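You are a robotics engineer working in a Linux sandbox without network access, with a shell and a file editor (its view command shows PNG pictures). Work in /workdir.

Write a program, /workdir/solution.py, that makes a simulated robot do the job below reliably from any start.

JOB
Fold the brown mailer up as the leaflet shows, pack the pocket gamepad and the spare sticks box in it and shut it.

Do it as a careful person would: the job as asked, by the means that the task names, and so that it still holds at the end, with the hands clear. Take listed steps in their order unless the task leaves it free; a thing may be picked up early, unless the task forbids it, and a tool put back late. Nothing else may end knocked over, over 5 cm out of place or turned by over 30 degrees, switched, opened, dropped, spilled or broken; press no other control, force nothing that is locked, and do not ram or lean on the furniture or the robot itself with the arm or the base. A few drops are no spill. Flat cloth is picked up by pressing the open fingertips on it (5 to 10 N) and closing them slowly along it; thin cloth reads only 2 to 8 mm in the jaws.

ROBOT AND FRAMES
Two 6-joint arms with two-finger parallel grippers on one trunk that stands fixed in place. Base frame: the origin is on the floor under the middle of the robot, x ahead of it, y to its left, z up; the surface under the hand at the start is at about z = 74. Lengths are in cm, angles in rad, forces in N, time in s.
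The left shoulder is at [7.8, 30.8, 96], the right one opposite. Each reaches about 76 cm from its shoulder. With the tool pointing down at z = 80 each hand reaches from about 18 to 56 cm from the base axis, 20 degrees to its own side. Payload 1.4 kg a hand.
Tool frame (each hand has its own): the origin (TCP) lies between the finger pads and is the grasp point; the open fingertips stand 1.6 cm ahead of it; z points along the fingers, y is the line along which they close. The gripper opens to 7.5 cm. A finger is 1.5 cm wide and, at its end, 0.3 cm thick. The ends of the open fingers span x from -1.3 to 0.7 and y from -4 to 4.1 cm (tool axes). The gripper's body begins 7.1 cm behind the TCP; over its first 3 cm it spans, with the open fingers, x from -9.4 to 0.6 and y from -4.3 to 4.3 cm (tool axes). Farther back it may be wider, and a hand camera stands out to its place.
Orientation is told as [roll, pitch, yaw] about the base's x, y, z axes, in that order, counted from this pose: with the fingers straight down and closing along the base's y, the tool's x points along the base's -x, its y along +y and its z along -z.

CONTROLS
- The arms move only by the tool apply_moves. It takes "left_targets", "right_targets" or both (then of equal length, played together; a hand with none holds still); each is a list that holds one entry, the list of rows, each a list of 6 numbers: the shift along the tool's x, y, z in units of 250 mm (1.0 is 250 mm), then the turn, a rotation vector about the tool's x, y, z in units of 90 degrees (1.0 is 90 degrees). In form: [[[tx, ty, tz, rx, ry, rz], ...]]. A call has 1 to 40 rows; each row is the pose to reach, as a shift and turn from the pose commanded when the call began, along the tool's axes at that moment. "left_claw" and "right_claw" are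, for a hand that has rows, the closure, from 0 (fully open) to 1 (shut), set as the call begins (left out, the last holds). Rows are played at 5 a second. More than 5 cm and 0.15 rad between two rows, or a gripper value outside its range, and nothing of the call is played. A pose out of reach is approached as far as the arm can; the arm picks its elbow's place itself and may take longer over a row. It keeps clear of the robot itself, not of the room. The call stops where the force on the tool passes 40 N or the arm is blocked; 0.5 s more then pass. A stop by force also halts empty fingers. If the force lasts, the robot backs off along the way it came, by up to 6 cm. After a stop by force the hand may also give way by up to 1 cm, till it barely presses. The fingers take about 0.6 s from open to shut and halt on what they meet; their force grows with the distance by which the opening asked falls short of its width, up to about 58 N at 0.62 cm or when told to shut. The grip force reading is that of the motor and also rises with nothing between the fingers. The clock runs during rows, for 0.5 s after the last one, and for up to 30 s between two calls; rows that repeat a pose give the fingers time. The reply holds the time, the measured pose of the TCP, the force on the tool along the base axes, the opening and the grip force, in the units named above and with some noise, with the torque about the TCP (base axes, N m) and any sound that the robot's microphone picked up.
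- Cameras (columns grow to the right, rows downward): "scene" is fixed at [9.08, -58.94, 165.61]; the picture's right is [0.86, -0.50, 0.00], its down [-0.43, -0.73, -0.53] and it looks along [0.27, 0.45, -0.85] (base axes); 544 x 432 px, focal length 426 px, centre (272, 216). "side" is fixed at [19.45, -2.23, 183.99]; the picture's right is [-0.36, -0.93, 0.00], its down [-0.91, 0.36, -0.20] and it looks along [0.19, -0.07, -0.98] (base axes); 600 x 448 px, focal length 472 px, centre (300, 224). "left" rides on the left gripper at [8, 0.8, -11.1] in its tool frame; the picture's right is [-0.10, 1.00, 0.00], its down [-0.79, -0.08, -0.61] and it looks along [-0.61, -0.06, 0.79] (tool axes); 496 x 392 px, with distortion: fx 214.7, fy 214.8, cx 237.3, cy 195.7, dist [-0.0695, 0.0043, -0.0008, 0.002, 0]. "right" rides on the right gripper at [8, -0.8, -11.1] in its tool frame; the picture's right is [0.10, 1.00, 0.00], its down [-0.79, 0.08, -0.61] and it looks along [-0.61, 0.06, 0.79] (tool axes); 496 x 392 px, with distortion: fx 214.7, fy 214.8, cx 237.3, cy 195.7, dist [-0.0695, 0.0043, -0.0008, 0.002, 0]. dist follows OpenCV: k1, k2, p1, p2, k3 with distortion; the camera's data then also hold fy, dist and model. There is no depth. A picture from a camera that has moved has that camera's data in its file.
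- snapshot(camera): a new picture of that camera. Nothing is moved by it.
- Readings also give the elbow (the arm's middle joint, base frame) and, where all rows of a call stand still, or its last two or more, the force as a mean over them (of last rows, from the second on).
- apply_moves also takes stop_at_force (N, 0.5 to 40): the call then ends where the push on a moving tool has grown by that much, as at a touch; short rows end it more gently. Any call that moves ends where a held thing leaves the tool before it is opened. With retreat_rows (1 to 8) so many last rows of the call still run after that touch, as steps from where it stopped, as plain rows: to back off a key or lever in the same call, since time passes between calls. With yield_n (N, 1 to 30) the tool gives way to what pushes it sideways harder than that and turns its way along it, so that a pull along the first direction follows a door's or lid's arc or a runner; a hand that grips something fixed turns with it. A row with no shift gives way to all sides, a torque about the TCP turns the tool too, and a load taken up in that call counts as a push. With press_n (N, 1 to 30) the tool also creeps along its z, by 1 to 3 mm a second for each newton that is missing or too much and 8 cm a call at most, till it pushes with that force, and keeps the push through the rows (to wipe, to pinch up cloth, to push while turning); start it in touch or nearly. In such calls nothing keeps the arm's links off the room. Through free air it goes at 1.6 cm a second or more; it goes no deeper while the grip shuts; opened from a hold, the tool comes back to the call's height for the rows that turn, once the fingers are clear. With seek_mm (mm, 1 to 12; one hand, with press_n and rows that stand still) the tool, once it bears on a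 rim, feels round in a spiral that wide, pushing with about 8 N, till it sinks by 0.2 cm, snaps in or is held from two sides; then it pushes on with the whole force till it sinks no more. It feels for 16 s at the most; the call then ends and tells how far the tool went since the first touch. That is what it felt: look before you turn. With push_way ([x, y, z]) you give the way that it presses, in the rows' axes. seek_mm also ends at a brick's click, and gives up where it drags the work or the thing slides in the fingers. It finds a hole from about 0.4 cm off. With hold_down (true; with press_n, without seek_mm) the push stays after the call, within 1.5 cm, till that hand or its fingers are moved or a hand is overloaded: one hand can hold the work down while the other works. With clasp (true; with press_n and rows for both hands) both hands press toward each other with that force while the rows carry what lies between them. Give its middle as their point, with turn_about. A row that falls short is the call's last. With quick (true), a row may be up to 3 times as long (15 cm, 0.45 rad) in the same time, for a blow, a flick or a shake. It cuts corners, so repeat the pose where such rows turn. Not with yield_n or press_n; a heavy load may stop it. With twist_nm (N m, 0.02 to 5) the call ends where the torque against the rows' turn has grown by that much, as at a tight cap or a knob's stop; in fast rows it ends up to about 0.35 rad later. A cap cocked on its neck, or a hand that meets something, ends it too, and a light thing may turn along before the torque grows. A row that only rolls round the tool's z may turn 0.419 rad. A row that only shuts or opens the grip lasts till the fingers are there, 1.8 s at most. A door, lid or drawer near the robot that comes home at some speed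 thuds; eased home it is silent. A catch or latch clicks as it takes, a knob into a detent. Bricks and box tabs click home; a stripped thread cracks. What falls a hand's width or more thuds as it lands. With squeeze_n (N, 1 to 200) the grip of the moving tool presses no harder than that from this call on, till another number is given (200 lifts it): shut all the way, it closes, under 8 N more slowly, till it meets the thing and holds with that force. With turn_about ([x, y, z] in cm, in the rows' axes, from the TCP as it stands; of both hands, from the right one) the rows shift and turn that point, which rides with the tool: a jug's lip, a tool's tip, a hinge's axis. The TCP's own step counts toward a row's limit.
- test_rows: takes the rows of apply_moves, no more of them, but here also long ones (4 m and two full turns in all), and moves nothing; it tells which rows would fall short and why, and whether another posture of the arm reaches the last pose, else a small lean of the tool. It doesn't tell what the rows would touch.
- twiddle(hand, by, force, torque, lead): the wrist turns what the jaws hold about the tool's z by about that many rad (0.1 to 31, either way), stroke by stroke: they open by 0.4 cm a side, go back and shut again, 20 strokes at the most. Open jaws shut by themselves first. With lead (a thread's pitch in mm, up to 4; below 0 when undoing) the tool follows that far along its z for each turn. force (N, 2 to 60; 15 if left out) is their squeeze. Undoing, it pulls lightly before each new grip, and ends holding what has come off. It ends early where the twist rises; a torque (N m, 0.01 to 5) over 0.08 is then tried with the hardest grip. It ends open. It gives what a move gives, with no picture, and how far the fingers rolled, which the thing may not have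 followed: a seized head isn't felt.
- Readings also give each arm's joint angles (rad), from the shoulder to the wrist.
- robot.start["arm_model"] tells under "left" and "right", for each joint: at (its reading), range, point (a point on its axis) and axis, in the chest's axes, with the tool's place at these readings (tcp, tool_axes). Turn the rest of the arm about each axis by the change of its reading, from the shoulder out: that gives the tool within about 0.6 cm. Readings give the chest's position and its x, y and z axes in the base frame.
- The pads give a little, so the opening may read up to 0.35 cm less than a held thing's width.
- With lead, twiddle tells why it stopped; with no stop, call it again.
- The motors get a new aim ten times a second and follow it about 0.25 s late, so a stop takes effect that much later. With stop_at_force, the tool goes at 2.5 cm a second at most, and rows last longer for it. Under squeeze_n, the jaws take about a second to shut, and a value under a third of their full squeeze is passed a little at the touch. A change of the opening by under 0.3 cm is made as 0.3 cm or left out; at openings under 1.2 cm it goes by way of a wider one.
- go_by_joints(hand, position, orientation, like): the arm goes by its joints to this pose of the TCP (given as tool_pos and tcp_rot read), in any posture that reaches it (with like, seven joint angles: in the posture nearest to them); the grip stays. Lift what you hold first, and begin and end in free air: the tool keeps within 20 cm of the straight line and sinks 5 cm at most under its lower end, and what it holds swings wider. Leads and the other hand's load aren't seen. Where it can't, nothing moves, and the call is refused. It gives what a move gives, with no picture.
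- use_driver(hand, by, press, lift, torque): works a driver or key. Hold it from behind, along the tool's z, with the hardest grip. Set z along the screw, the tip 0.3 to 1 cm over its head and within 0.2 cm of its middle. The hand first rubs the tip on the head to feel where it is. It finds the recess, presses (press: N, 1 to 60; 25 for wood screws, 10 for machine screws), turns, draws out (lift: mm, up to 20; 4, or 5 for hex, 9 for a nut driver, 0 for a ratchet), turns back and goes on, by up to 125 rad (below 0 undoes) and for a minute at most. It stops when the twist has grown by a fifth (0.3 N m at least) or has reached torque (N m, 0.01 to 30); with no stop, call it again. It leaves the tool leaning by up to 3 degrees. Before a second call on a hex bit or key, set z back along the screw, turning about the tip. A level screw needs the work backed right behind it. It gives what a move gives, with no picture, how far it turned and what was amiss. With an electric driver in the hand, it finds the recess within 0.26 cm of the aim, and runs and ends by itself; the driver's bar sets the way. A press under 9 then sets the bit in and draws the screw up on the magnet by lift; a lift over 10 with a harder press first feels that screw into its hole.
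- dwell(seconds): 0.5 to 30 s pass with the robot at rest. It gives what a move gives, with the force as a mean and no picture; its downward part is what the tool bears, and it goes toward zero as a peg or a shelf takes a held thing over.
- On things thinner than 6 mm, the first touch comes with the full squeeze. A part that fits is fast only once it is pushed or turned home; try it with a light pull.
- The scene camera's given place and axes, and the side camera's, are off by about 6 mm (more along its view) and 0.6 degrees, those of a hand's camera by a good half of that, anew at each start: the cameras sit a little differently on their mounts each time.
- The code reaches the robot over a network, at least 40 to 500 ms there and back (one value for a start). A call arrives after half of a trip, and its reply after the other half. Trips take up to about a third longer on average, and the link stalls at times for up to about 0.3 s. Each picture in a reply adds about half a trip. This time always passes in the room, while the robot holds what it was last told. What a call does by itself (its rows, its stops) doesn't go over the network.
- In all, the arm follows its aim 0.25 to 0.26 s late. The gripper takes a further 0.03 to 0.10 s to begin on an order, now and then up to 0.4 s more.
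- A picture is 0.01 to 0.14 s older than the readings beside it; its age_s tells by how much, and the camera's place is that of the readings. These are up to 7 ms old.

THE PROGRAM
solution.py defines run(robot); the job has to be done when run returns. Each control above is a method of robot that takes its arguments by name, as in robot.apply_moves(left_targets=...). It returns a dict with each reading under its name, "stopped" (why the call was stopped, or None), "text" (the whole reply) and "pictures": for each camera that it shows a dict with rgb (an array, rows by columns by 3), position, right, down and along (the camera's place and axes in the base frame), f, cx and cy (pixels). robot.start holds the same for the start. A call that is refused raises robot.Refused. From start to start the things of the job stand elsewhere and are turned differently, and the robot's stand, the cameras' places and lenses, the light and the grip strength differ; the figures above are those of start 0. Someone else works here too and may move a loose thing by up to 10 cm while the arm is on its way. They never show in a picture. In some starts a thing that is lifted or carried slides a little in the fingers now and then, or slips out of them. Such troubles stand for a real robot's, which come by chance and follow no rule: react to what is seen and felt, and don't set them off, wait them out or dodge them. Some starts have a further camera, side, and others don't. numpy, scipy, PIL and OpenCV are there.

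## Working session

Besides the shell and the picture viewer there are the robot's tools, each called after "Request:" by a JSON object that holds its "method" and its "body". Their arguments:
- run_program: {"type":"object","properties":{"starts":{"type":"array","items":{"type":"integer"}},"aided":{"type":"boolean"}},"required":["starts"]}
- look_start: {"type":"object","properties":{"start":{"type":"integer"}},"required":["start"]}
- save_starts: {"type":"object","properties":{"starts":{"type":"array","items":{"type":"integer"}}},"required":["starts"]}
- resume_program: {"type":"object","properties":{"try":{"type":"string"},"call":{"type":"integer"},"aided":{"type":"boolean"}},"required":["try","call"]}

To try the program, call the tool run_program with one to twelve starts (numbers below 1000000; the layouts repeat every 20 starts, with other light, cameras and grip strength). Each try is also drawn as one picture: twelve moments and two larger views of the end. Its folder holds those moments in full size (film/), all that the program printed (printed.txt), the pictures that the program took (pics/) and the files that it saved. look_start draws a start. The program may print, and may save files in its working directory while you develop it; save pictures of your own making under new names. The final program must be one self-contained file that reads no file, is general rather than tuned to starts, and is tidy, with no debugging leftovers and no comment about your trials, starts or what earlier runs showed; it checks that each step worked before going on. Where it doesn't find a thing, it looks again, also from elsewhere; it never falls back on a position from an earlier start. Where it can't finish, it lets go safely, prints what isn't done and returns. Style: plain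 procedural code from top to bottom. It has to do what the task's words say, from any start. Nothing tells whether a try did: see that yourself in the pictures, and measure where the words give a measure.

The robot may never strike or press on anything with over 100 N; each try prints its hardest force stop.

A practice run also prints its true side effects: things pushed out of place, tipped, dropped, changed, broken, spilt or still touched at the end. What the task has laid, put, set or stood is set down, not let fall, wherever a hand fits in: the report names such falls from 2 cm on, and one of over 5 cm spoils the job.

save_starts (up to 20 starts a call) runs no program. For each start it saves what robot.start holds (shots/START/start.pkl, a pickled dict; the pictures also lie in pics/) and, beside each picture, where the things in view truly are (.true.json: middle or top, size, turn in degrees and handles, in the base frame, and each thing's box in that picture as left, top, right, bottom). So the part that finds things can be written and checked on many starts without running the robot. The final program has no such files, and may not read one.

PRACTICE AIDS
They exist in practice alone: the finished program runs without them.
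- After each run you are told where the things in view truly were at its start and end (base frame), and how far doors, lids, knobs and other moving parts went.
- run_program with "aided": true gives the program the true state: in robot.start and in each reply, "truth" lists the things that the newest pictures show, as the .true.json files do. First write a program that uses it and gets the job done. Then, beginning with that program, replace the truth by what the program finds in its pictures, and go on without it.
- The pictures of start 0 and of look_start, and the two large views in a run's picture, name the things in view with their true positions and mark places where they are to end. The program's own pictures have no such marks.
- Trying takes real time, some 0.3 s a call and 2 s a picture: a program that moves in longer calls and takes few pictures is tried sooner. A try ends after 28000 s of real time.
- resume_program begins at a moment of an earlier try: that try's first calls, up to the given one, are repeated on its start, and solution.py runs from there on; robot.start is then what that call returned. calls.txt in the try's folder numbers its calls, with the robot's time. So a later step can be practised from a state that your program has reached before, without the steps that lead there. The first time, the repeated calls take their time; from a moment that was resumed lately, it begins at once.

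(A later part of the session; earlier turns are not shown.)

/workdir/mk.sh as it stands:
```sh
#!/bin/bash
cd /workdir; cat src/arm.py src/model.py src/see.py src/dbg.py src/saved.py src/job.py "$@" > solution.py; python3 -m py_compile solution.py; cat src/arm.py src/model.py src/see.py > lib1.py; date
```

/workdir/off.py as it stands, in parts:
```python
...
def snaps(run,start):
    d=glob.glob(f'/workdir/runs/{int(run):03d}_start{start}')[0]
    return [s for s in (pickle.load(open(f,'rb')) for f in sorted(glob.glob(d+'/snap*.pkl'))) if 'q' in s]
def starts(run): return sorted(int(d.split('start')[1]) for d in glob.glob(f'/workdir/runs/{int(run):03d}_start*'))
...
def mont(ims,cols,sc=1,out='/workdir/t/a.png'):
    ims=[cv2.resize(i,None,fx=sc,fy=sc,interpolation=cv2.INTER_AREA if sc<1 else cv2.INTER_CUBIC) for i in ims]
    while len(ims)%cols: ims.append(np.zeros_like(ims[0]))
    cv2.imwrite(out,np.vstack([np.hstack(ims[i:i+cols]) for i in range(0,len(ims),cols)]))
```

```bash
cd /workdir; for f in dbg saved e30 e11 e17 e21 e25; do echo "#### $f"; cat src/$f.py; done
```

```text
#### dbg


import pickle, base64, zlib
np.set_printoptions(precision=2, suppress=True, linewidth=200)
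LOG = []
SHORT = {"front wall": "front", "back wall": "back", "lid": "lid", "tuck flap": "tuck"}
for _n, _k in (("left", "L"), ("right", "R")):
    SHORT.update({_n + " " + a: b + _k for a, b in {"front ear": "front", "back ear": "back", "outer wall": "outer", "wall top": "top", "inner wall": "inner", "lid wing": "wing"}.items()})


def truth_of(r):
    ang, box = {}, None
    for t in r.get("truth") or []:
        if t["name"] == "brown mailer":
            box = np.r_[t["centre"], t["yaw"] + 90, t["tilt"]]
        elif t["name"][13:] in SHORT and "now" in t:
            ang[SHORT[t["name"][13:]]] = t["now"]
    return box, ang


def tell(tag="", hands=HANDS):
    r = S["reply"]
    box, ang = truth_of(r)
    print("%s t=%.0f" % (tag, r["time_s"]), fm(box[[0, 1, 3, 4]]) if box is not None else "", " ".join("%s=%.0f" % kv for kv in sorted(ang.items()) if abs(kv[1]) > 1.9),
          "|", *["%s%s off%s F%s%s" % (h[0], fm(tip_at(h)), fm(off_goal(h)), fm(r[h + "_contact_force"], 0), " w%.2f g%.0f" % (r[h + "_opening"], r[h + "_grip_force"]) if r[h + "_opening"] > 0.1 else "") for h in hands], *[l for l in r["text"].split("\n") if "sound" in l or "click" in l or "heard" in l])


def state():
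    return {k: v for k, v in S.items() if k not in ("robot", "reply")}


def snap(cam, tag=""):
    r = S["robot"].snapshot(camera=cam)
    LOG.append(dict(tag=tag, cam=cam, pic=r["pictures"][cam], truth=r.get("truth"), last={k: v for k, v in S["reply"].items() if k not in ("pictures", "truth")}, S=state()))
    pickle.dump(LOG[-1], open("snap%03d.pkl" % (len(LOG) - 1), "wb"))
    return r


def mark(name):
    r = S["reply"] = S["robot"].dwell(seconds=0.5)
    pickle.dump(dict(state(), opening={h: opening(h) for h in HANDS}, _t=r["time_s"], _n=S["robot"]._n - 1), open("state_%s.pkl" % name, "wb"))
    print("MARK", name, "call", S["robot"]._n - 1, "t", r["time_s"])


def restore(robot):
    S.update(pickle.loads(zlib.decompress(base64.b64decode(SAVED))))
    S.update(robot=robot, reply=robot.start)
    S.setdefault("trim", {h: np.zeros(3) for h in HANDS})
    if "time_s" not in robot.start:
        S["reply"] = robot.dwell(seconds=0.5)
    if np.shape(S["box"]) == (4, 4):
        B = S["box"]
        S["box"] = np.array([B[0, 3], B[1, 3], np.degrees(np.arctan2(B[1, 0], B[0, 0]))])
        for h in HANDS:
            keep = {k: S[k][h] for k in ("told", "aim", "way")}
            start_from_here(h)
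            for k in keep:
                S[k][h] = keep[k]


def ang(name):
    return truth_of(S["reply"])[1].get(name, 75.0)


def fm(v, n=1):
    return "(" + ",".join("%.*f" % (n, x) for x in v) + ")"


def say(tag, h):
    T = inv(flat_pose(*S["box"])) @ where(h); w = opening(h)
    tell(tag + (" f+" + fm(carry(T, TIP + [0, w / 2, 0]), 2) + " f-" + fm(carry(T, TIP - [0, w / 2, 0]), 2) if w > 0.5 else ""), [h])


def true_box():
    b = truth_of(S["reply"])[0]
    S["box"] = np.array([b[0], b[1], b[3]])


import sys
_send = send


def send(rows, claws, **options):
    a = truth_of(S["reply"])[0]
    done = _send(rows, claws, **options)
    b = truth_of(S["reply"])[0]
    if a is not None and b is not None and (np.linalg.norm((b - a)[:2]) > 0.35 or abs(b[3] - a[3]) > 1.5):
        f, who = sys._getframe(2), []
        while f.f_code.co_name != "run" and len(who) < 3:
            who.append("%s:%d" % (f.f_code.co_name, f.f_lineno)); f = f.f_back
        print("   MOVED", fm((b - a)[[0, 1, 3]]), "<".join(who))
    return done


_view_of = view_of
TAG = [""]


def view_of(hand, pic, q, lean, width):
    f, who = sys._getframe(2), []
    while f is not None and len(who) < 4:
        who.append(f.f_code.co_name); f = f.f_back
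    LOG.append(0)
    pickle.dump(dict(tag=TAG[0], who=who, cam=hand, pic=pic, q=q, lean=lean, truth=S["reply"].get("truth"), seen=SEEN[0], t=S["reply"]["time_s"], opening={h: opening(h) for h in HANDS},
                     S={k: v for k, v in state().items() if k not in ("views",)}), open("snap%03d.pkl" % (len(LOG) - 1), "wb"))
    return _view_of(hand, pic, q, lean, width)


SEEN = [None]
TRUE = {}


def photo(hand):
    r = S["robot"].snapshot(camera=hand)
    SEEN[0] = r.get("truth")
    note_truth(r)
    return view_of(hand, r["pictures"][hand], joints(hand), leaning(hand), opening(hand))


def note_truth(r):
    for t in r.get("truth") or []:
        if t["name"] in ("pocket gamepad", "spare sticks box"):
            new = np.array([*t["centre"][:2], t["yaw"]])
            old = TRUE.get(t["name"], new)
            if np.linalg.norm((new - old)[:2]) > 0.5:
                print("   THING", t["name"], fm(old), "->", fm(new), "z %.1f tilt %.0f" % (t["centre"][2], t["tilt"]))
            TRUE[t["name"]] = new
#### saved


SAVED = "eJzFV3lcU1cWZgkR0Z8i4EYFFbUsSgzaalDhPFlEDQpEHMWhYoRAIiTBkKggtLgAAhFQn6KoHQSn1iUUqQq43VTF6qioM2pAQUXEwrCEAlJwgb68l0A7Bbd/5vzx7n333HvOd8/57n3nxdN2S4fqkRKH28mNgvm8KCkuHyGSCSOjGUHBYgmPIZRFSAVciYQbjcsHB0l4wWJRlFQiC5biu3C5ETkTlw8QhVBTduFsvQTcXX81noRzcDu2PtswAecbyY1CpNGRPM0Sg1AWnryN0hrK9efgixcvXthNCPlg60nx1cnuoyhQevEbLfK8qmK2Qvqll3aB3cswnFDLDbkSIa4BTIvghUrJngFXivNp/AEa7/yBOt904mVYsjvTLPu7PYqXKpAFeEe45qlg5loJcr/7G/jrycPu+LaBQE+8iebZCROL3yS1PVIB6cUoUiwQ9WmVbZhI2s2gQI7CqNYVCyRhmirXupiociPHYgn1fkXWni5avVaUTGx+VYxF3s/O1PwDLCxrHyGjPTByeToTs9co+DMxcvevPKl3OwbGKbJOqB/GxBoIswmTPTCNF5cUJtZuR06gomMk4YrCeH3iNqBwr3Lvpo2cfIymnP+Z14kSW2Ns5JCtIfq7OpDtltzn96P1MD3Oflbxk0OQsc1+h4e4V69tQacP2hi6IP6hMaZdp9StJ3HQuBsEUR8Qvv+VZsR6WVlyO0wF/13tXZ94rRF0mo8df5Ll6P3w50bwG3fPan6YCp0OmhaUPScV/AaP8i5PTkeTGYI0n118NCOl7unbLjWVdppULI7oAzaNTaNgx3cGf3mI1q1GkzdW+sbfD4A1Ac9hQmo6UNlxw9Z+W+can7UCajwPpbd2q+HGCMaRrio+aJJlksnE+Kd3OuDb0lFezIRniuECGOtUkk64R5c1yb9Ug/oOS094SJgyIs2CMD5Jfr5l/8zPsbtj2zJRBU4nO4tm+D+A0OxpXXHzOuBEd9TeqVPbYPMvjy9P8uqEvE0KsylDKObzx38E55U6zlMndSzFyYUuSh1eUu3D1HJ8lpJ8v82iuK52x8izwnRSkpwOn4mRZu55Uvbjpyp1nCejY+ChPQtOlL9XFOf5dv9vtvOnfgLRwbJFYXL18AOUcrSxc1xTL3E/drx49PyZCxobkYdJ2oafCH1BXktc8Xo5enVYvn/nngwwz6wUrIsToqMOgc5PCKaRiGe8i+MxL6ZMqSdmdqfU+1nq+aNBdWX/YmRmAJml+rmYz55tRWfb/NHFhPklzQTHzzsNtCvgC5FG68dyUtrAsFt6ezLQmlmHne13CVHEkVmsJx/LcZmczpNIxJIokuWj/orXmmJ5M/76/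IZ9oS9QvuXW4hC3MgixfCso9HgAzwIXw4kpGbBiO7NqkspYyTpVUHiuxLCHm8blw8fUqHbAunFpQ8M5hbDh3OAAju0zcGk18stnPYUHXfyy29XFwLp4L+0otwQmeM+YeeppPtT/2ywx+0Q2HJ7z+R4Uuwd+GB/aUumeDSHDzyxxa94PBYEK7+n5j6BSkenXbn4dsHsxNnnqMhAWOWfNbrgGeaXSzIyJTSg/M2Nu7ut06Mibvc561Q64MbD23ItfriHFdNGEhtqn6Gxk0x1/syzwdb2EOvZaQFfzf74NaNtJnVKX/uOxL0fi1eZbCgG7L5b7qC6DlSIm/WpLKUp9IrF3NS9HZ/l1woPzWoFhY1wf2G2I6eLhOy9+2YxH62FJqX4Y/uZHML1TmBbiXwWyg5xaV85ziLjePD/0s2LgLfpBqfq1BCKSU4biGwpgXkdMIQo9BMb0iaWNSVshUl/u2LFXAUEqS9Fz+QEoSRfWnE59hHaG84avbLuGROWbw7LnlgA9LfqYnvInlLyGmSS2K0d+xm6PJ/yaigYvFt29W3AcxrwpTUk9cgFt/Nps3/qDd9Gl9rzHpevlMNq02ifnrR9sNd1Lj42JRtSNSNzcESH9UUVzIQ75c/HBN+ur9GAGv3KQHHO+BqNOXbmSZJoNlxmfW9Gt9TGLoQ6J9O21EGBfnbi3vh2CK/14fLOyfpOh8RhF2POR25fmnN8LWc3nJk1bdwvmJd/qDErtgiUHXLOCzBuA4erw2iamDegNgxsrOEi7GUOuQPiuvWgsnxGtjl1udh1G0scf9b32T0hMn33Bx1Qf++ouw8oSaiEQ26bwvtEONwsqth7NVb0X6cqK9qeZ5/4BBY53ebsTboPljaUrs7ldcO6bF38/FNAAw1fRlrEPtMHYphHwReYFXdjDxNyI/qAOokwvp/iFYbduEuL9hZZxf9O2Y7StjfZkOvQwsm8x7dH3t6U/+3XDpmvkR5ayb7+jtOOMnpvhQ/wSSVpPlLzvSdJQp1u48RI1qvhN4da44gXKnSaoiTWrgf1n5zg0xzVp7/DmnvZ9SbptFih4S1Qf2vmIpdaQVw3spZ7tTeYNCFLHMdsI/dWUpM7H3WpdkkIk3LB3QdUUC7acat9YqRgsylrMO7hpEGCeVnDr+y097ZAVi46to38Nl9amnuGdj34n1E+1RxQ2QrFMJO0Pa+8n6rLjw0F+jkVoidim9v7sOjRGEqw2llSj444FC03WjcMyZJdabR6pYXu+UYtB00mEJsJKx2X5xKfsy4qpm/LgAIN5ZbLqG0i1+GoNbXs1ih3xvKrVvw4WJNosTGPZvocK/SeqF6FbwRaLhGHFkINFVaTa16Hv2xpuMhKq0aIbmzeZnRyLjTZgncHL1ODu25oxefkpKKxUzd20XAGzr7OPh/LqUdzFiwvLGsLhO1GOzGp/NXot7GrxXlgH2bTXjawbkz4IIUHS1eINfdSzhhSftH9a2hMy/TXSnQyyGDYIkuJe2EbrUI0QbyKc7UzcsxLBH/+/3mf7r6L9TyEL2E9bTZQGxF9OBC+KwrGaGxyOs1fIjUIlYoI77KVyI80QB2cvk9PJMbJLDnr3DlJdsUzKk3hrlhNfkEiyQxeIRNoxSs3RqTm9ak1XJh8gjuSJBKKwPwTEC7NSmbhE5qp0e/TSQSdgB0cIgsOjcLaBjPE71eX70Q=="
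#### e30


def find_blank(views):
    evidence = sum(from_above(v, cardlike(v) - matlike(v), CARD) for v in views)
    return best_match(np.clip(evidence, -1, 1), BLANK, range(-76, 77, 4), 3)


def run(robot):
    begin(robot)
    note_truth(robot.start)
    for h in sorted(HANDS, key=lambda h: SIDE[h] * S["goal"][h][1]):
        jump(h, spot((30, 17, 21), side=SIDE[h], frame=(0, 0, 0)))
    send({h: [S["told"][h]] for h in HANDS}, {})
    TAG[0] = "survey"
    views = [photo(h) for h in HANDS]
    box, score = find_blank(views)
    b = truth_of(S["reply"])[0]
    print("found", box, score, "truth", b)
    S["box"] = box = b[[0, 1, 3]]
    frame = np.clip(box, [30, -5, -8], [34, 5, 8])
    TAG[0] = "cal"
    for h in HANDS:
        jump(other(h), spot((0, 30, 17), side=-SIDE[h], frame=frame))
        for tip, yaw, lean in [((2, 6, 12), 0, (0, 0)), ((-3, 2, 8), -50, (-16, -18)), ((0, 6, 8), -80, (-4, 25)), ((10, 3, 7), -25, (-20, 30)),
                               ((3, 12, 7), -27, (25, 15)), ((-2, 12, 6), 20, (-10, 28)), ((2, 0, 9), 70, (0, 5))]:
            jump(h, spot(tip, yaw, lean, side=SIDE[h], frame=frame))
            send({h: [S["told"][h]]}, {})
            views.append(photo(h))
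    for h in HANDS[::-1]:
        jump(h, beside(h))
    send({h: [S["told"][h]] for h in HANDS}, {})
    TAG[0] = "beside"
    views += [photo(h) for h in HANDS]
    for v in views:
        v["seen"], v["count"] = flat_fit(v, inv(eye(v)) @ flat_pose(*box))
        v["weight"] = 1.0 if 1 < views.index(v) < 16 else 0.5
    print([int(v["count"]) for v in views])
    print(fit_arms([v for v in views if v["count"] > 80], box))
    print("box", S["box"], truth_of(S["reply"])[0])
    print({h: S["errors"][h][[0, 1, 2, 3, 4, 5, 18, 19, 20, 21, 22, 23]] for h in HANDS})
    mark("cal")
    for h, name in (("left", "pocket gamepad"), ("right", "spare sticks box")):
        place = THINGS[name]
        yaw = SIDE[h] * ((SIDE[h] * place[2] + 115) % 180 - 115)
        at = lambda z, step=2.5: spot((0, 0, z), step=step, frame=(place[0], place[1], yaw))
        TAG[0] = name
        try:
            travel({h: at(12)}, {h: 0})
            photo(h); tell("hover", [h])
            move({h: [at(4.5)]})
            photo(h); tell("low", [h])
            move({h: [at(12)]})
        except GiveUp as e:
            print("GIVEUP", e)
    snap("scene")
#### e11


def look(tag):
    snap("scene"); S["reply"] = S["robot"].dwell(seconds=0.5); tell(tag)


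def run(robot):
    restore(robot)
    move({"right": [spot((6, 16, 12), 80, side=-1)]}, {"right": 1})
    raise_lid("right")
    move({"right": [spot((6, 20, 16), 70, side=-1), spot((0, 18, 8), -60, side=-1)]})
    look("up")
    mark("up")
    if ang("back") < 35:
        return
    true_box()
    slide(np.array([36.5, -1, 0]))
    look("slid"); true_box()
    move({"left": [spot((0, 20, 10), -60)]})
    mark("slid")
    print(crack_wall("right", -1, 5, 42))
    move({"right": [spot((-2, 18, 14), -60, side=-1), spot((2, 20, 17), 70, side=-1)]}, {"right": 1})
    look("front"); true_box()
    mark("front")
    crease_back("right")
    look("end")
    mark("back")
#### e17


def look(tag):
    snap("scene"); S["reply"] = S["robot"].dwell(seconds=0.5); tell(tag); true_box()


def run(robot):
    restore(robot)
    S["angles"] = dict(back=41, front=14)
    crease_front("right")
    look("front"); mark("front")
    crease_back("right")
    look("back"); mark("back")
    grip_lid("left"); true_box()
    fold_ear("right", 1); true_box()
    fold_ear("right", -1)
    let_go("left", 10)
    look("earsR"); mark("earsR")
    grip_lid("right"); true_box()
    fold_ear("left", 1); true_box()
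    fold_ear("left", -1)
    right_front("left")
    look("earsL"); mark("earsL")
    roll_side("left"); true_box()
    press_ridge("left")
    let_go("right", 10)
    look("sideL"); mark("sideL")
    grip_lid("left"); true_box()
    roll_side("right"); true_box()
    press_ridge("right")
    let_go("left", 10)
    travel({h: beside(h) for h in HANDS})
    look("sideR"); mark("sideR")
#### e21


THINGS = {"pocket gamepad": (46.7, 22.2, -157), "spare sticks box": (45.4, -32, -119)}


def look(tag):
    r = snap("scene"); S["reply"] = S["robot"].dwell(seconds=0.5); tell(tag); true_box()
    for t in r["truth"]:
        if t["name"] in THINGS:
            THINGS[t["name"]] = (*t["centre"][:2], t["yaw"])
            print("   ", t["name"], fm(carry(inv(flat_pose(*S["box"])), t["centre"])), t["yaw"] - S["box"][2], t["tilt"])


def run(robot):
    restore(robot)
    for h in HANDS:
        if h == "right":
            grip_lid("left"); true_box()
        raise_side(h)
        latch_side(h); true_box()
        if not S["clicks"]:
            gather_side(h)
            latch_side(h); true_box()
        press_ridge(h)
        let_go(other(h), 10); true_box()
        if h == "left":
            mark("sideL")
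    travel({h: beside(h) for h in HANDS})
    look("sides"); mark("sides")
    if ang("outerL") < 70 or ang("outerR") < 70:
        return
    print(pick("left", THINGS["pocket gamepad"], 5.0)); true_box()
    put_in("left", 0.4, 2.2, 0, 5.0)
    push_back("left", 2.2)
    look("gamepad"); mark("gamepad")
    print(pick("right", THINGS["spare sticks box"], 4.5, -1.2)); true_box()
    put_in("right", -2.2, 5.5, 13, 4.5)
    travel({"right": beside("right", S["goal"]["right"])})
    look("packed"); mark("packed")
    grip_lid("left"); true_box()
    fold_tuck("right")
    fold_wing("right")
    let_go("left", 10)
    look("wingR"); mark("wingR")
    hold_ridge("right"); true_box()
    fold_wing("left")
    look("wingL"); mark("wingL")
    shut_lid("left")
    lift_off(["right"])
    travel({h: beside(h, S["goal"][h]) for h in HANDS})
    look("end")
#### e25


THINGS = {"pocket gamepad": (46.7, 22.2, -157), "spare sticks box": (45.4, -32, -119)}


def look(tag):
    r = snap("scene"); S["reply"] = S["robot"].dwell(seconds=0.5); tell(tag); true_box()
    for t in r["truth"]:
        if t["name"] in THINGS:
            THINGS[t["name"]] = (*t["centre"][:2], t["yaw"])
            print("   ", t["name"], fm(carry(inv(flat_pose(*S["box"])), t["centre"])), t["yaw"] - S["box"][2], t["tilt"])


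def run(robot):
    restore(robot)
    globals()["MOCK_W"] = 4.5
    print(pick("right", THINGS["spare sticks box"], 4.5)); true_box()
    put_in("right", 1.5, 4.0, -16, 4.5); true_box()
    push_forward("right", 4.0)
    look("sticks"); mark("sticks")
    globals()["MOCK_W"] = 5.0
    print(pick("left", THINGS["pocket gamepad"], 5.0)); true_box()
    put_in("left", 2.0, 1.8, -17, 5.0, 0.9)
    travel({"left": beside("left", S["goal"]["left"])})
    look("packed"); mark("packed")
    hold_ridge("right"); true_box()
    fold_wing("left"); true_box()
    pinch_wing("left")
    leave_ridge("right"); true_box()
    hold_ridge("left"); true_box()
    fold_wing("right"); true_box()
    pinch_wing("right"); true_box()
    mark("wings")
    fold_tuck("right"); true_box()
    mark("tuck")
    shut_lid("right")
    travel({h: beside(h, S["goal"][h]) for h in HANDS})
    look("end")
```

```bash
cd /workdir; cat mock.py m.sh pr.sh off.py t/c5.py t/lay.py; python3 t/lay.py
```

```text
import sys; sys.path.insert(0,'/workdir'); import plan
import os,pickle,numpy as np,io,contextlib,inspect
import solution as P
from solution import *
os.makedirs('/tmp/mk',exist_ok=True); os.chdir('/tmp/mk')
ideal={h:[] for h in HANDS}
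_jf=P.joints_for
def jf(h,T,q0=None):
    q,m=_jf(h,T,q0)
    if sys._getframe(1).f_code.co_name in('move','jump'): ideal[h].append(true_pose(h,q)), ideal[h].append(q)
    return q,m
P.joints_for=jf
_tf=lambda h,q:true_pose(h,q)
class Mock:
    class Refused(Exception): pass
    def __init__(s):
        s.r0=pickle.load(open('/workdir/shots/12/start.pkl','rb')); s._n=1; s.t=0
        if hasattr(P,'SAVED'): S.update(pickle.loads(zlib.decompress(base64.b64decode(SAVED))))
        s.q={h:S['told'][h].copy() for h in HANDS}; s.open={h:7.5 if S.get('opening') is None else S['opening'][h] for h in HANDS}; s.trace=[]; s.real=[]
        s.now={h:_jf(h,tool(S['goal'][h]),S['aim'][h])[0] for h in HANDS}
        s.start=s.reply()
    def box(s): return S['box']
    def extra(s):
        st=[f for f in inspect.stack(0) if f.filename.endswith('solution.py') and f.function not in ('send','move','<listcomp>')]
        return dict(box=np.array(s.box()),angles=dict(S.get('angles',{})),who='<'.join('%s:%d'%(f.function,f.lineno) for f in st[:2]),pushing={h:np.linalg.norm(S['goal'][h][6:9])>0 or s.was[h] for h in HANDS})
    def reply(s):
        s.was={h:np.linalg.norm(S['goal'][h][6:9])>0 for h in HANDS}
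        r=dict(s.r0); r.update(time_s=s.t,text='',truth=[dict(name='brown mailer',centre=[*s.box()[:2],74],yaw=s.box()[2]-90,tilt=0)]); s._n+=1; s.t+=0.3
        for h in HANDS: r[h+'_joint angles']=np.insert(s.now[h],2,0); r[h+'_opening']=s.open[h]
        return r
    def flush(s,ex):
        n=max(len(v) for v in ideal.values())//2
        for i in range(n):
            for h in HANDS:
                if 2*i<len(ideal[h]): s.now[h]=ideal[h][2*i+1]
            s.real.append((s._n,dict(s.now),dict(s.open),ex))
        for h in HANDS: ideal[h].clear()
    def apply_moves(s,**a):
        rows={}; ex=s.extra()
        for h in HANDS:
            if h+'_claw' in a: s.open[h]=7.5*(1-a[h+"_claw"]) if a.get("squeeze_n",200)>100 or a[h+"_claw"]<1 else getattr(P,"MOCK_W",7.0)
            if h+'_targets' in a:
                T0=fk(h,s.q[h])[0]; rows[h]=[]; q=s.q[h]
                for r in a[h+'_targets'][0]:
                    q,m=ik(h,T0@pose(np.array(r[:3])*25,expm(np.array(r[3:])*np.pi/2)),q); rows[h].append(q)
        for i in range(len(next(iter(rows.values())))):
            for h in rows: s.q[h]=rows[h][i]
            s.t+=0.2; s.trace.append((s._n,dict(s.q),dict(s.open),ex))
        s.t+=0.5; s.flush(ex)
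        return s.reply()
    def go_by_joints(s,hand,position,orientation,like):
        ex=s.extra(); s.q[hand]=np.array(like)[JOINTS]; s.t+=1.5; s.trace.append((s._n,dict(s.q),dict(s.open),ex)); s.flush(ex); return s.reply()
    def dwell(s,seconds): s.t+=seconds; return s.reply()
    def snapshot(s,camera): return s.reply()
m=Mock()
buf=io.StringIO()
try:
    with contextlib.redirect_stdout(buf): P.run(m)
except Exception:
    print(buf.getvalue()[-300:]); raise
print('mock ok: time %.0f calls %d'%(m.t,m._n))
import geo,lib0
lib0.S.update(S); cards={}; bad={}
def note(key,d,*w):
    if d<bad.get(key,(9,))[0]: bad[key]=(round(float(d),1),*map(str,w))
for n,q,op,ex in m.trace:
    n=(n,ex['who']); C={h:geo.cloud(h,q[h],op[h]) for h in HANDS}
    for h in HANDS:
        d,k=geo.trunk_gap(C[h])
        if d<1.4: note((n,h+' trunk'),d,k)
    d,a,b=geo.arm_gap(C['left'],C['right'])
    if d<2: note((n,'cmd arms'),d,a,b)
for n,q,op,ex in m.real:
    n=(n,ex['who']); T={h:true_pose(h,q[h]) for h in HANDS}; C={h:geo.cloud(h,q[h],op[h],T[h]) for h in HANDS}
    key=(tuple(ex['box']),tuple(sorted(ex['angles'].items())))
    if key not in cards: lib0.S['box']=ex['box']; cards[key]=plan.card(ex['angles'])
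    for h in HANDS:
        A=C[h]; z=carry(inv(T[h]),A[0])[:,2]; k=z<-1.2
        if ex['angles']:
            if ex['pushing'][h]: k=z<-4
            d,a,b=geo.arm_gap((A[0][k],A[1][k]),cards[key])
            if d<0.7: note((n,h+' card'),d,a,b)
        k=z<-3; i=np.argmin(A[0][k,2])
        if A[0][k,2][i]<75.3: note((n,h+' table'),A[0][k,2][i]-74,A[1][k][i])
    d,a,b=geo.arm_gap(C['left'],C['right'])
    if d<2: note((n,'arms'),d,a,b)
for k,v in sorted(bad.items()): print('  NEAR',*k[0],k[1],*v)
#!/bin/bash
cd /workdir; python3 mock.py 2>&1 | awk '/NEAR/{split($3,a,":"); k=a[1]" "$4" "$5" "$(NF-1)" "$NF; v=($4=="arms")?$5:$6; if(!(k in s)||v<m[k]){s[k]=$0;m[k]=v}; next} {print} END{for(k in s)print s[k] | "sort -k2n"}'
#!/bin/bash
# compact print of a run: pr.sh RUN [start]
cat runs/$(printf %03d $1)_start${2:-12}/printed.txt | sed -E 's/ (back|front|outer)[LR]=(89|90)//g; s/ (top|inner)[LR]=(8[5-9]|9[0-5])//g; s/ (back|front)=(89|90|91)//g' | cut -c1-200
import sys; sys.path.insert(0,'/workdir')
import pickle,glob,time,numpy as np,cv2
import solution as P
from solution import *
def snaps(run,start):
    d=glob.glob(f'/workdir/runs/{int(run):03d}_start{start}')[0]
    return [s for s in (pickle.load(open(f,'rb')) for f in sorted(glob.glob(d+'/snap*.pkl'))) if 'q' in s]
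def starts(run): return sorted(int(d.split('start')[1]) for d in glob.glob(f'/workdir/runs/{int(run):03d}_start*'))
def use(s):
    S.clear(); S.update(pickle.loads(pickle.dumps(s['S']))); S['tint']={h:(t[0],t[-1]) for h,t in S['tint'].items()}; S['reply']={h+'_joint angles':np.insert(S['told'][h],2,0) for h in HANDS}
def view(s): return P._view_of(s['cam'],s['pic'],s['q'],s['lean'],s['opening'][s['cam']])
def mont(ims,cols,sc=1,out='/workdir/t/a.png'):
    ims=[cv2.resize(i,None,fx=sc,fy=sc,interpolation=cv2.INTER_AREA if sc<1 else cv2.INTER_CUBIC) for i in ims]
    while len(ims)%cols: ims.append(np.zeros_like(ims[0]))
    cv2.imwrite(out,np.vstack([np.hstack(ims[i:i+cols]) for i in range(0,len(ims),cols)]))
import sys; sys.path.insert(0,'/workdir')
from off import *
O=pickle.load(open('t/cal58b.pkl','rb'))
ims=[]
NAME={'gamepad':'pocket gamepad','sticks box':'spare sticks box'}
def err(p,t): return 'None' if p is None else fm(np.r_[p[:2]-t['centre'][:2],(p[2]-t['yaw']+90)%180-90])
for st in starts(58):
    L=snaps(58,st); use(L[0]); V=[view(s) for s in L[:2]]; b=truth_of(L[0])[0][[0,1,3]]
    box,sc=best_match(V,'card',CARD,BLANK,range(-76,77,4),3)
    S.update(O[st]); V=[view(s) for s in L]
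    S['box']=b+[1.5,-1,4]; t=time.time(); sh=find_mailer(V[16:18],['back','front']); 
    out=[st,fm(box-b),'%.2f'%sc,'fit',fm(S['box']-b,2),fm(list(S['angles'].values())),'%.2f %.1fs'%(sh,time.time()-t)]
    mats=np.array([from_above(v,'mat',0) for v in V[:18]]); mat=mats.max(0)>0.9
    mat=cv2.morphologyEx(np.uint8(mat),cv2.MORPH_OPEN,np.ones((5,5)))
    hull=np.zeros(mat.shape,np.uint8); cv2.fillConvexPoly(hull,cv2.convexHull(cv2.findNonZero(mat)),1); S['table']=hull>0
    free=mat|footprint(BLANK,b,1)
    for k,name in enumerate(NAME):
        tr=lambda i:([t for j in [i,0,1,16,17] for t in L[j]['seen'] if t['name']==NAME[name]])[0]
        t=time.time(); p=find_thing(name,V[:18]); out+=[name[:3],err(p,tr(16+k)),'%.1fs'%(time.time()-t)]
        free|=footprint([THINGS[name]['outline']],p,1.5)
        for i in (18+2*k,19+2*k):
            if i<len(L): out.append(err(find_thing(name,V[i:i+1],p),tr(i)))
    print(*out)
    ims.append(np.dstack([mat*255,free*255,hull*128]).astype(np.uint8)[::-1,::-1])
mont(ims,4,1.6)
import sys; sys.path.insert(0,'/workdir')
import pickle,json,numpy as np,cv2,mont
from lib0 import *
ims=[]
for n in range(20):
    st=pickle.load(open(f'shots/{n}/start.pkl','rb')); pic=st['pictures']['side']
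    k=3.6
    xs=85-np.arange(int(80*k))/k; ys=50-np.arange(int(100*k))/k
    P=np.stack(np.broadcast_arrays(xs[:,None],ys[None,:],74.0),-1)
    uv=project(pic,carry(inv(cam_pose(pic)),P.reshape(-1,3))).reshape(len(xs),len(ys),2).astype(np.float32)
    im=cv2.remap(pic['rgb'][:,:,::-1],uv[...,0]-.5,uv[...,1]-.5,cv2.INTER_LINEAR)
    for x in (15,35,55,75): cv2.line(im,(0,int((85-x)*k)),(im.shape[1],int((85-x)*k)),(0,255,0),1)
    for y in (-25,0,25): cv2.line(im,(int((50-y)*k),0),(int((50-y)*k),im.shape[0]),(0,255,0),1)
    T={}
    for c in ('side','scene'):
        for t in json.load(open(f'shots/{n}/pics/000_{c}.true.json'))['things']: T[t['name']]=t
    b=T['brown mailer']; g=T.get('pocket gamepad'); s=T.get('spare sticks box')
    B=flat_pose(*b['centre'][:2],b['yaw']+90)
    print(n,b['centre'][:2],b['yaw']+90,'pad',g and (g['centre'][:2],g['yaw'],carry(inv(B),g['centre'])[:2].round(0)),'sticks',s and (s['centre'][:2],s['yaw'],carry(inv(B),s['centre'])[:2].round(0)))
    cv2.putText(im,str(n),(5,22),0,0.8,(0,255,255),2); ims.append(im)
mont.mont(ims,5)
0 [34.0, -6.4] 12.0 pad ([46.7, 14.8], -161.0, array([17., 18.])) sticks ([49.3, -37.7], -107.0, array([  8., -34.]))
1 [38.1, -2.0] -25.0 pad ([49.6, 25.4], -104.0, array([-1., 30.])) sticks ([53.9, -32.0], -121.0, array([ 27., -21.]))
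2 [27.3, 9.7] -13.0 pad ([41.6, 34.6], 82.0, array([ 8., 27.])) sticks ([40.7, -21.1], -69.0, array([ 20., -27.]))
3 [32.8, -2.6] -9.0 pad ([52.0, 27.9], 0.0, array([14., 33.])) sticks ([52.6, -31.2], -73.0, array([ 24., -25.]))
4 [36.6, 8.2] -5.0 pad ([54.1, 38.7], 122.0, array([15., 32.])) sticks ([49.7, -18.0], -78.0, array([ 15., -25.]))
5 [34.6, -3.9] 9.0 pad ([52.9, 24.1], 139.0, array([22., 25.])) sticks ([51.3, -30.2], -90.0, array([ 12., -29.]))
6 [35.6, -0.5] -13.0 pad ([49.4, 23.7], -87.0, array([ 8., 27.])) sticks ([54.7, -34.4], -104.0, array([ 26., -29.]))
7 [24.5, 4.5] -7.0 pad ([39.0, 28.8], -94.0, array([11., 26.])) sticks ([42.5, -26.8], -122.0, array([ 22., -29.]))
8 [30.5, -8.3] 12.0 pad ([45.3, 20.2], 141.0, array([20., 25.])) sticks ([45.1, -37.2], -70.0, array([  8., -31.]))
9 [33.0, -2.5] 23.0 pad ([54.3, 24.2], 72.0, array([30., 16.])) sticks ([53.6, -34.3], -108.0, array([  7., -37.]))
10 [34.0, 16.7] 7.0 pad ([45.3, 39.8], -54.0, array([14., 22.])) sticks ([47.5, -12.3], -97.0, array([ 10., -30.]))
11 [29.2, -4.8] -27.0 pad ([46.8, 22.1], 4.0, array([ 3., 32.])) sticks ([45.8, -38.5], -86.0, array([ 30., -22.]))
12 [32.8, -0.5] 3.0 pad ([43.8, 21.8], -158.0, array([12., 22.])) sticks ([45.4, -32.0], -119.0, array([ 11., -32.]))
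13 [40.9, 4.9] -4.0 pad ([54.0, 25.6], 118.0, array([12., 22.])) sticks ([54.8, -21.9], -82.0, array([ 16., -26.]))
14 [32.4, 6.5] -10.0 pad ([48.9, 26.4], -73.0, array([13., 22.])) sticks ([49.4, -21.7], -83.0, array([ 22., -25.]))
15 [28.4, -1.4] 32.0 pad ([43.1, 25.2], -94.0, array([27., 15.])) sticks ([43.7, -27.6], -105.0, array([ -1., -30.]))
16 [42.1, 11.4] -19.0 pad ([57.1, 39.0], -34.0, array([ 5., 31.])) sticks ([58.4, -20.0], -87.0, array([ 26., -24.]))
17 [28.5, 13.4] 1.0 pad ([48.2, 31.8], 142.0, array([20., 18.])) sticks ([47.9, -12.1], -92.0, array([ 19., -26.]))
18 [28.4, 1.3] -35.0 pad ([43.6, 31.4], -162.0, array([-5., 33.])) sticks ([47.0, -27.1], -96.0, array([ 32., -13.]))
19 [33.3, 7.1] 6.0 pad ([50.5, 32.4], -11.0, array([20., 23.])) sticks ([51.0, -17.7], -86.0, array([ 15., -27.]))
```

```bash
cd /workdir; ./mk.sh src/empty.py; cat > t/v1.py <<'E'
import sys; sys.path.insert(0,'/workdir')
from off import *
ims=[]
for st in starts(58)[:3]:
    L=snaps(58,st)
    for i in (19,21):
        ims.append(L[i]['pic']['rgb'][:,:,::-1].copy())
    print([t for t in L[19]['seen'] if 'gamepad' in t['name']])
mont(ims,3,1.0)
E
python3 t/v1.py; cat geo.py plan.py | head -120
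```

```text
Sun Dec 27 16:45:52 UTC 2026
[{'name': 'pocket gamepad', 'centre': [46.7, 14.8, 74.8], 'size': [12.0, 5.0, 1.7], 'yaw': -161.0, 'tilt': 0, 'foot_top_z': [74.0, 75.7]}]
[{'name': 'pocket gamepad', 'centre': [49.6, 25.4, 74.8], 'size': [12.0, 5.0, 1.7], 'yaw': -104.0, 'tilt': 0, 'foot_top_z': [74.0, 75.7]}]
[{'name': 'pocket gamepad', 'centre': [41.6, 34.6, 74.8], 'size': [12.0, 5.0, 1.7], 'yaw': 82.0, 'tilt': 0, 'foot_top_z': [74.0, 75.7]}]
import numpy as np
from scipy.spatial import ConvexHull, cKDTree
import lib0 as L
from lib0 import pose,carry,inv,fk,S,rot
def surf(V,d=0.5):
    V=np.array(V,float); out=[]
    for t in ConvexHull(V).simplices:
        a,b,c=V[t]; n=int(max(np.linalg.norm(a-b),np.linalg.norm(a-c),np.linalg.norm(b-c))/d)+1
        i,j=np.meshgrid(np.arange(n+1),np.arange(n+1)); k=i+j<=n
        out.append(a+np.outer(i[k]/n,b-a)+np.outer(j[k]/n,c-a))
    P=np.vstack(out); _,u=np.unique(np.round(P/(d*0.8)).astype(int),axis=0,return_index=True)
    return np.vstack([P[u],V])
def box(x,y,z): return [(a,b,c) for a in x for b in y for c in z]
def cyl(ax,c,r,lo,hi):
    t=np.arange(12)*np.pi/6; o=[]
    for e in (lo,hi):
        P=np.zeros((12,3)); P[:,(ax+1)%3]=r*np.cos(t); P[:,(ax+2)%3]=r*np.sin(t); P[:,ax]=e; o.append(P+c)
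    return np.vstack(o)
FING=[[(.55,0,1.6),(-.5,0,1.6),(.55,.2,1.6),(-.5,.2,1.6),(.6,0,-1),(.6,.7,-1),(-2.5,0,-1),(-2.5,.3,-1)],
      [(.6,0,-1),(.6,.7,-1),(-2.5,0,-1),(-2.5,.3,-1),(.6,0,-5.2),(.6,2.5,-5.2),(-5.6,0,-5.2),(-5.6,2.2,-5.2)],
      box((-9,.6),(0,2.5),(-5.2,-6.3))]
BODY={'plate':box((-8.6,-.3),(-4.2,4.2),(-6.8,-8.8)),'motor':cyl(2,(-4.4,0,0),2.9,-8.8,-19.3),
      'stick':box((-2,8.5),(-.5,.5),(-11.8,-12.8))}
def camera(h): return carry(pose((8.9,.8*L.SIDE[h],-12.2),rot('y',-37.6)),box((-1.25,1.25),(-1.25,1.25),(-1.25,1.25)))
L5={'j6':cyl(0,(0,0,-7.4),3,3.5,8.6),'j5':cyl(1,(0,0,0),3.1,-3.6,3.6),'neck':box((-1,4.5),(-3,3),(0,-4.5))}
FORE={'fore':box((0,22),(-3.2,3.2),(-2.3,2.3))}
_c={}
def pieces(h,q,opening=0.0,T=None):
    N,p,a=fk(h,q)
    G=np.eye(4) if T is None else T@inv(N)
    out={}
    for k,V in enumerate(FING):
        for s in (1,-1): out['f%d%+d'%(k,s)]=(N@pose((0,s*opening/2,0),np.diag([1,s,1])),V)
    for k,V in BODY.items(): out[k]=(N,V)
    out['cam'+h[0]]=(N,camera(h))
    x=a[4]*L.SIDE[h]; y=a[3]; F=pose(p[3],np.c_[x,y,np.cross(x,y)])
    for k,V in L5.items(): out[k]=(F,V)
    x=p[2]-p[3]; x/=np.linalg.norm(x); x=L.expm(a[3]*0.2)@x
    out['fore']=(pose(p[3],np.c_[x,y,np.cross(x,y)]),FORE['fore'])
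    return {k:(G@F,V) for k,(F,V) in out.items()}
def cloud(h,q,opening=0.0,T=None):
    P=[];N=[]
    for k,(F,V) in pieces(h,q,opening,T).items():
        if k not in _c: _c[k]=surf(V,0.3 if k[:2]=='f0' else 0.6)
        P.append(carry(F,_c[k])); N+=[k]*len(_c[k])
    return np.vstack(P),np.array(N)
def arm_gap(A,B):
    d,i=cKDTree(B[0]).query(A[0],distance_upper_bound=8); k=np.argmin(d)
    return (d[k],A[1][k],B[1][i[k]]) if np.isfinite(d[k]) else (8,'','')
TR=[16.0,78.5,85.3]
def trunk_gap(A,TR=TR):
    P=A[0]; d=np.hypot(np.maximum(P[:,0]-TR[0],0),np.maximum(np.maximum(TR[1]-P[:,2],P[:,2]-TR[2]),0)); k=np.argmin(d)
    return d[k],A[1][k]
import pickle, numpy as np, cv2, itertools
import lib0 as L, geo
from lib0 import *
np.set_printoptions(precision=1,suppress=True,linewidth=200)
class R: start=pickle.load(open('/workdir/shots/12/start.pkl','rb'))
begin(R); S['box']=np.array([35.,0,0])
for h in HANDS: S['errors'][h]=S['errors'][h]*0
_pp={}
def panel_pts(n,d=0.35):
    if n not in _pp:
        o=np.array(PANELS[n][3],np.float32); lo,hi=o.min(0),o.max(0)
        g=np.array([(x,y) for x in np.linspace(lo[0],hi[0],int((hi[0]-lo[0])/d)+2) for y in np.linspace(lo[1],hi[1],int((hi[1]-lo[1])/d)+2)])
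        g=g[[cv2.pointPolygonTest(o,(float(x),float(y)),True)>-0.02 for x,y in g]]
        _pp[n]=np.c_[g,np.full(len(g),0.15)]
    return _pp[n]
def card(angles):
    F=frames(angles); B=flat_pose(*S['box']); P=[];N=[]
    for n in PANELS:
        p=carry(B@F[n],panel_pts(n)); P.append(p); N+=[n]*len(p)
    return np.vstack(P),np.array(N)
def arm(h,w,op=0.0,cmd=False):
    q,m=ik(h,tool(w))
    if cmd:
        T,p,a=fk(h,q); q=q+np.cross(a,carry(T,TIP+[0,w[10],0])-p)@w[6:9]/100/STIFFNESS
    lim=S['arm'][h]['range']; margin=np.degrees(np.minimum(q-lim[:,0],lim[:,1]-q)); 
    return q,m,margin,geo.cloud(h,q,op)
def gaps(h,w,angles=None,op=0.0,other=None,skip=2.0,C=None):
    q,m,margin,A=arm(h,w,op)
    out={'reach':(-m if m>0.1 else margin.min()/5,'J%d'%margin.argmin())}
    out['trunk']=geo.trunk_gap(A)
    T=tool(w); depth=1.6-carry(inv(T),A[0])[:,2]
    far=depth>skip
    k=np.argmin(np.where(depth>4,A[0][:,2],99)); out['table']=(A[0][k,2]-74.3,A[1][k])
    if angles is not None or C is not None:
        C=card(angles) if C is None else C
        d,a,b=geo.arm_gap((A[0][far],A[1][far]),C); out['card']=(d-0.15,a+'/'+b)
    if other is not None:
        d,a,b=geo.arm_gap(A,other); out['arms']=(d-1,a+'/'+b)
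    return out,A,q
def show(out): return ' '.join('%s %.1f %s'%(k,v[0],v[1]) for k,v in out.items() if v[0]<3)
def report(ws,angles=None,ops={},tag='',skip=2.0):
    C=card(angles) if angles is not None else None; A=None; txt=[]
    for h,w in ws.items():
        o,A,q=gaps(h,w,None,ops.get(h,0),A,skip,C); txt.append(h[0]+': '+show(o))
    print(tag,' | '.join(txt))
def draw(ws,angles,ops={},views=((-90,0),(0,0),(-90,89),(-135,30)),sc=9,centre=None):
    P=[card(angles)[0]]; names=card(angles)[1]; ids=np.array([list(PANELS).index(n) for n in names])
    col=[np.c_[60+ids*37%60,130+ids*53%70,190+ids*29%50]]
    for h,w in ws.items():
        A=arm(h,w,ops.get(h,0))[3]; P.append(A[0]); k=np.array([sum(map(ord,n))*31%70 for n in A[1]])
        col.append(np.c_[k+(170 if h=='left' else 40),k+70,k+(40 if h=='left' else 170)])
    P=np.vstack(P)-(np.r_[S['box'][:2],84] if centre is None else centre); col=np.vstack(col); ims=[]
    for az,el in views:
        a,e=np.radians([az,el]); r=np.array([np.cos(a),np.sin(a),0]); f=np.array([-np.sin(a)*np.cos(e),np.cos(a)*np.cos(e),-np.sin(e)]); u=np.cross(r,f)
        im=np.full((340,460,3),255,np.uint8)
        for i in np.argsort(-P@f): cv2.circle(im,(int(230+sc*P[i]@r),int(200-sc*P[i]@u)),2,tuple(int(c) for c in col[i]),-1)
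        ims.append(im)
    return np.hstack(ims)
def save(ims): cv2.imwrite('/workdir/t/a.png',np.vstack(ims))

def worst(cases,skip=2.0,cardw=0.0):
    """cases: list of (box, {hand: waypoint fn}, angles, ops) -> least clearance and its name"""
    best=(9,'')
    for ws,C,ops in cases:
        A={}
        for h,w in ws.items():
            o,cl,q=gaps(h,w,None,ops.get(h,0),None,skip,C)
```

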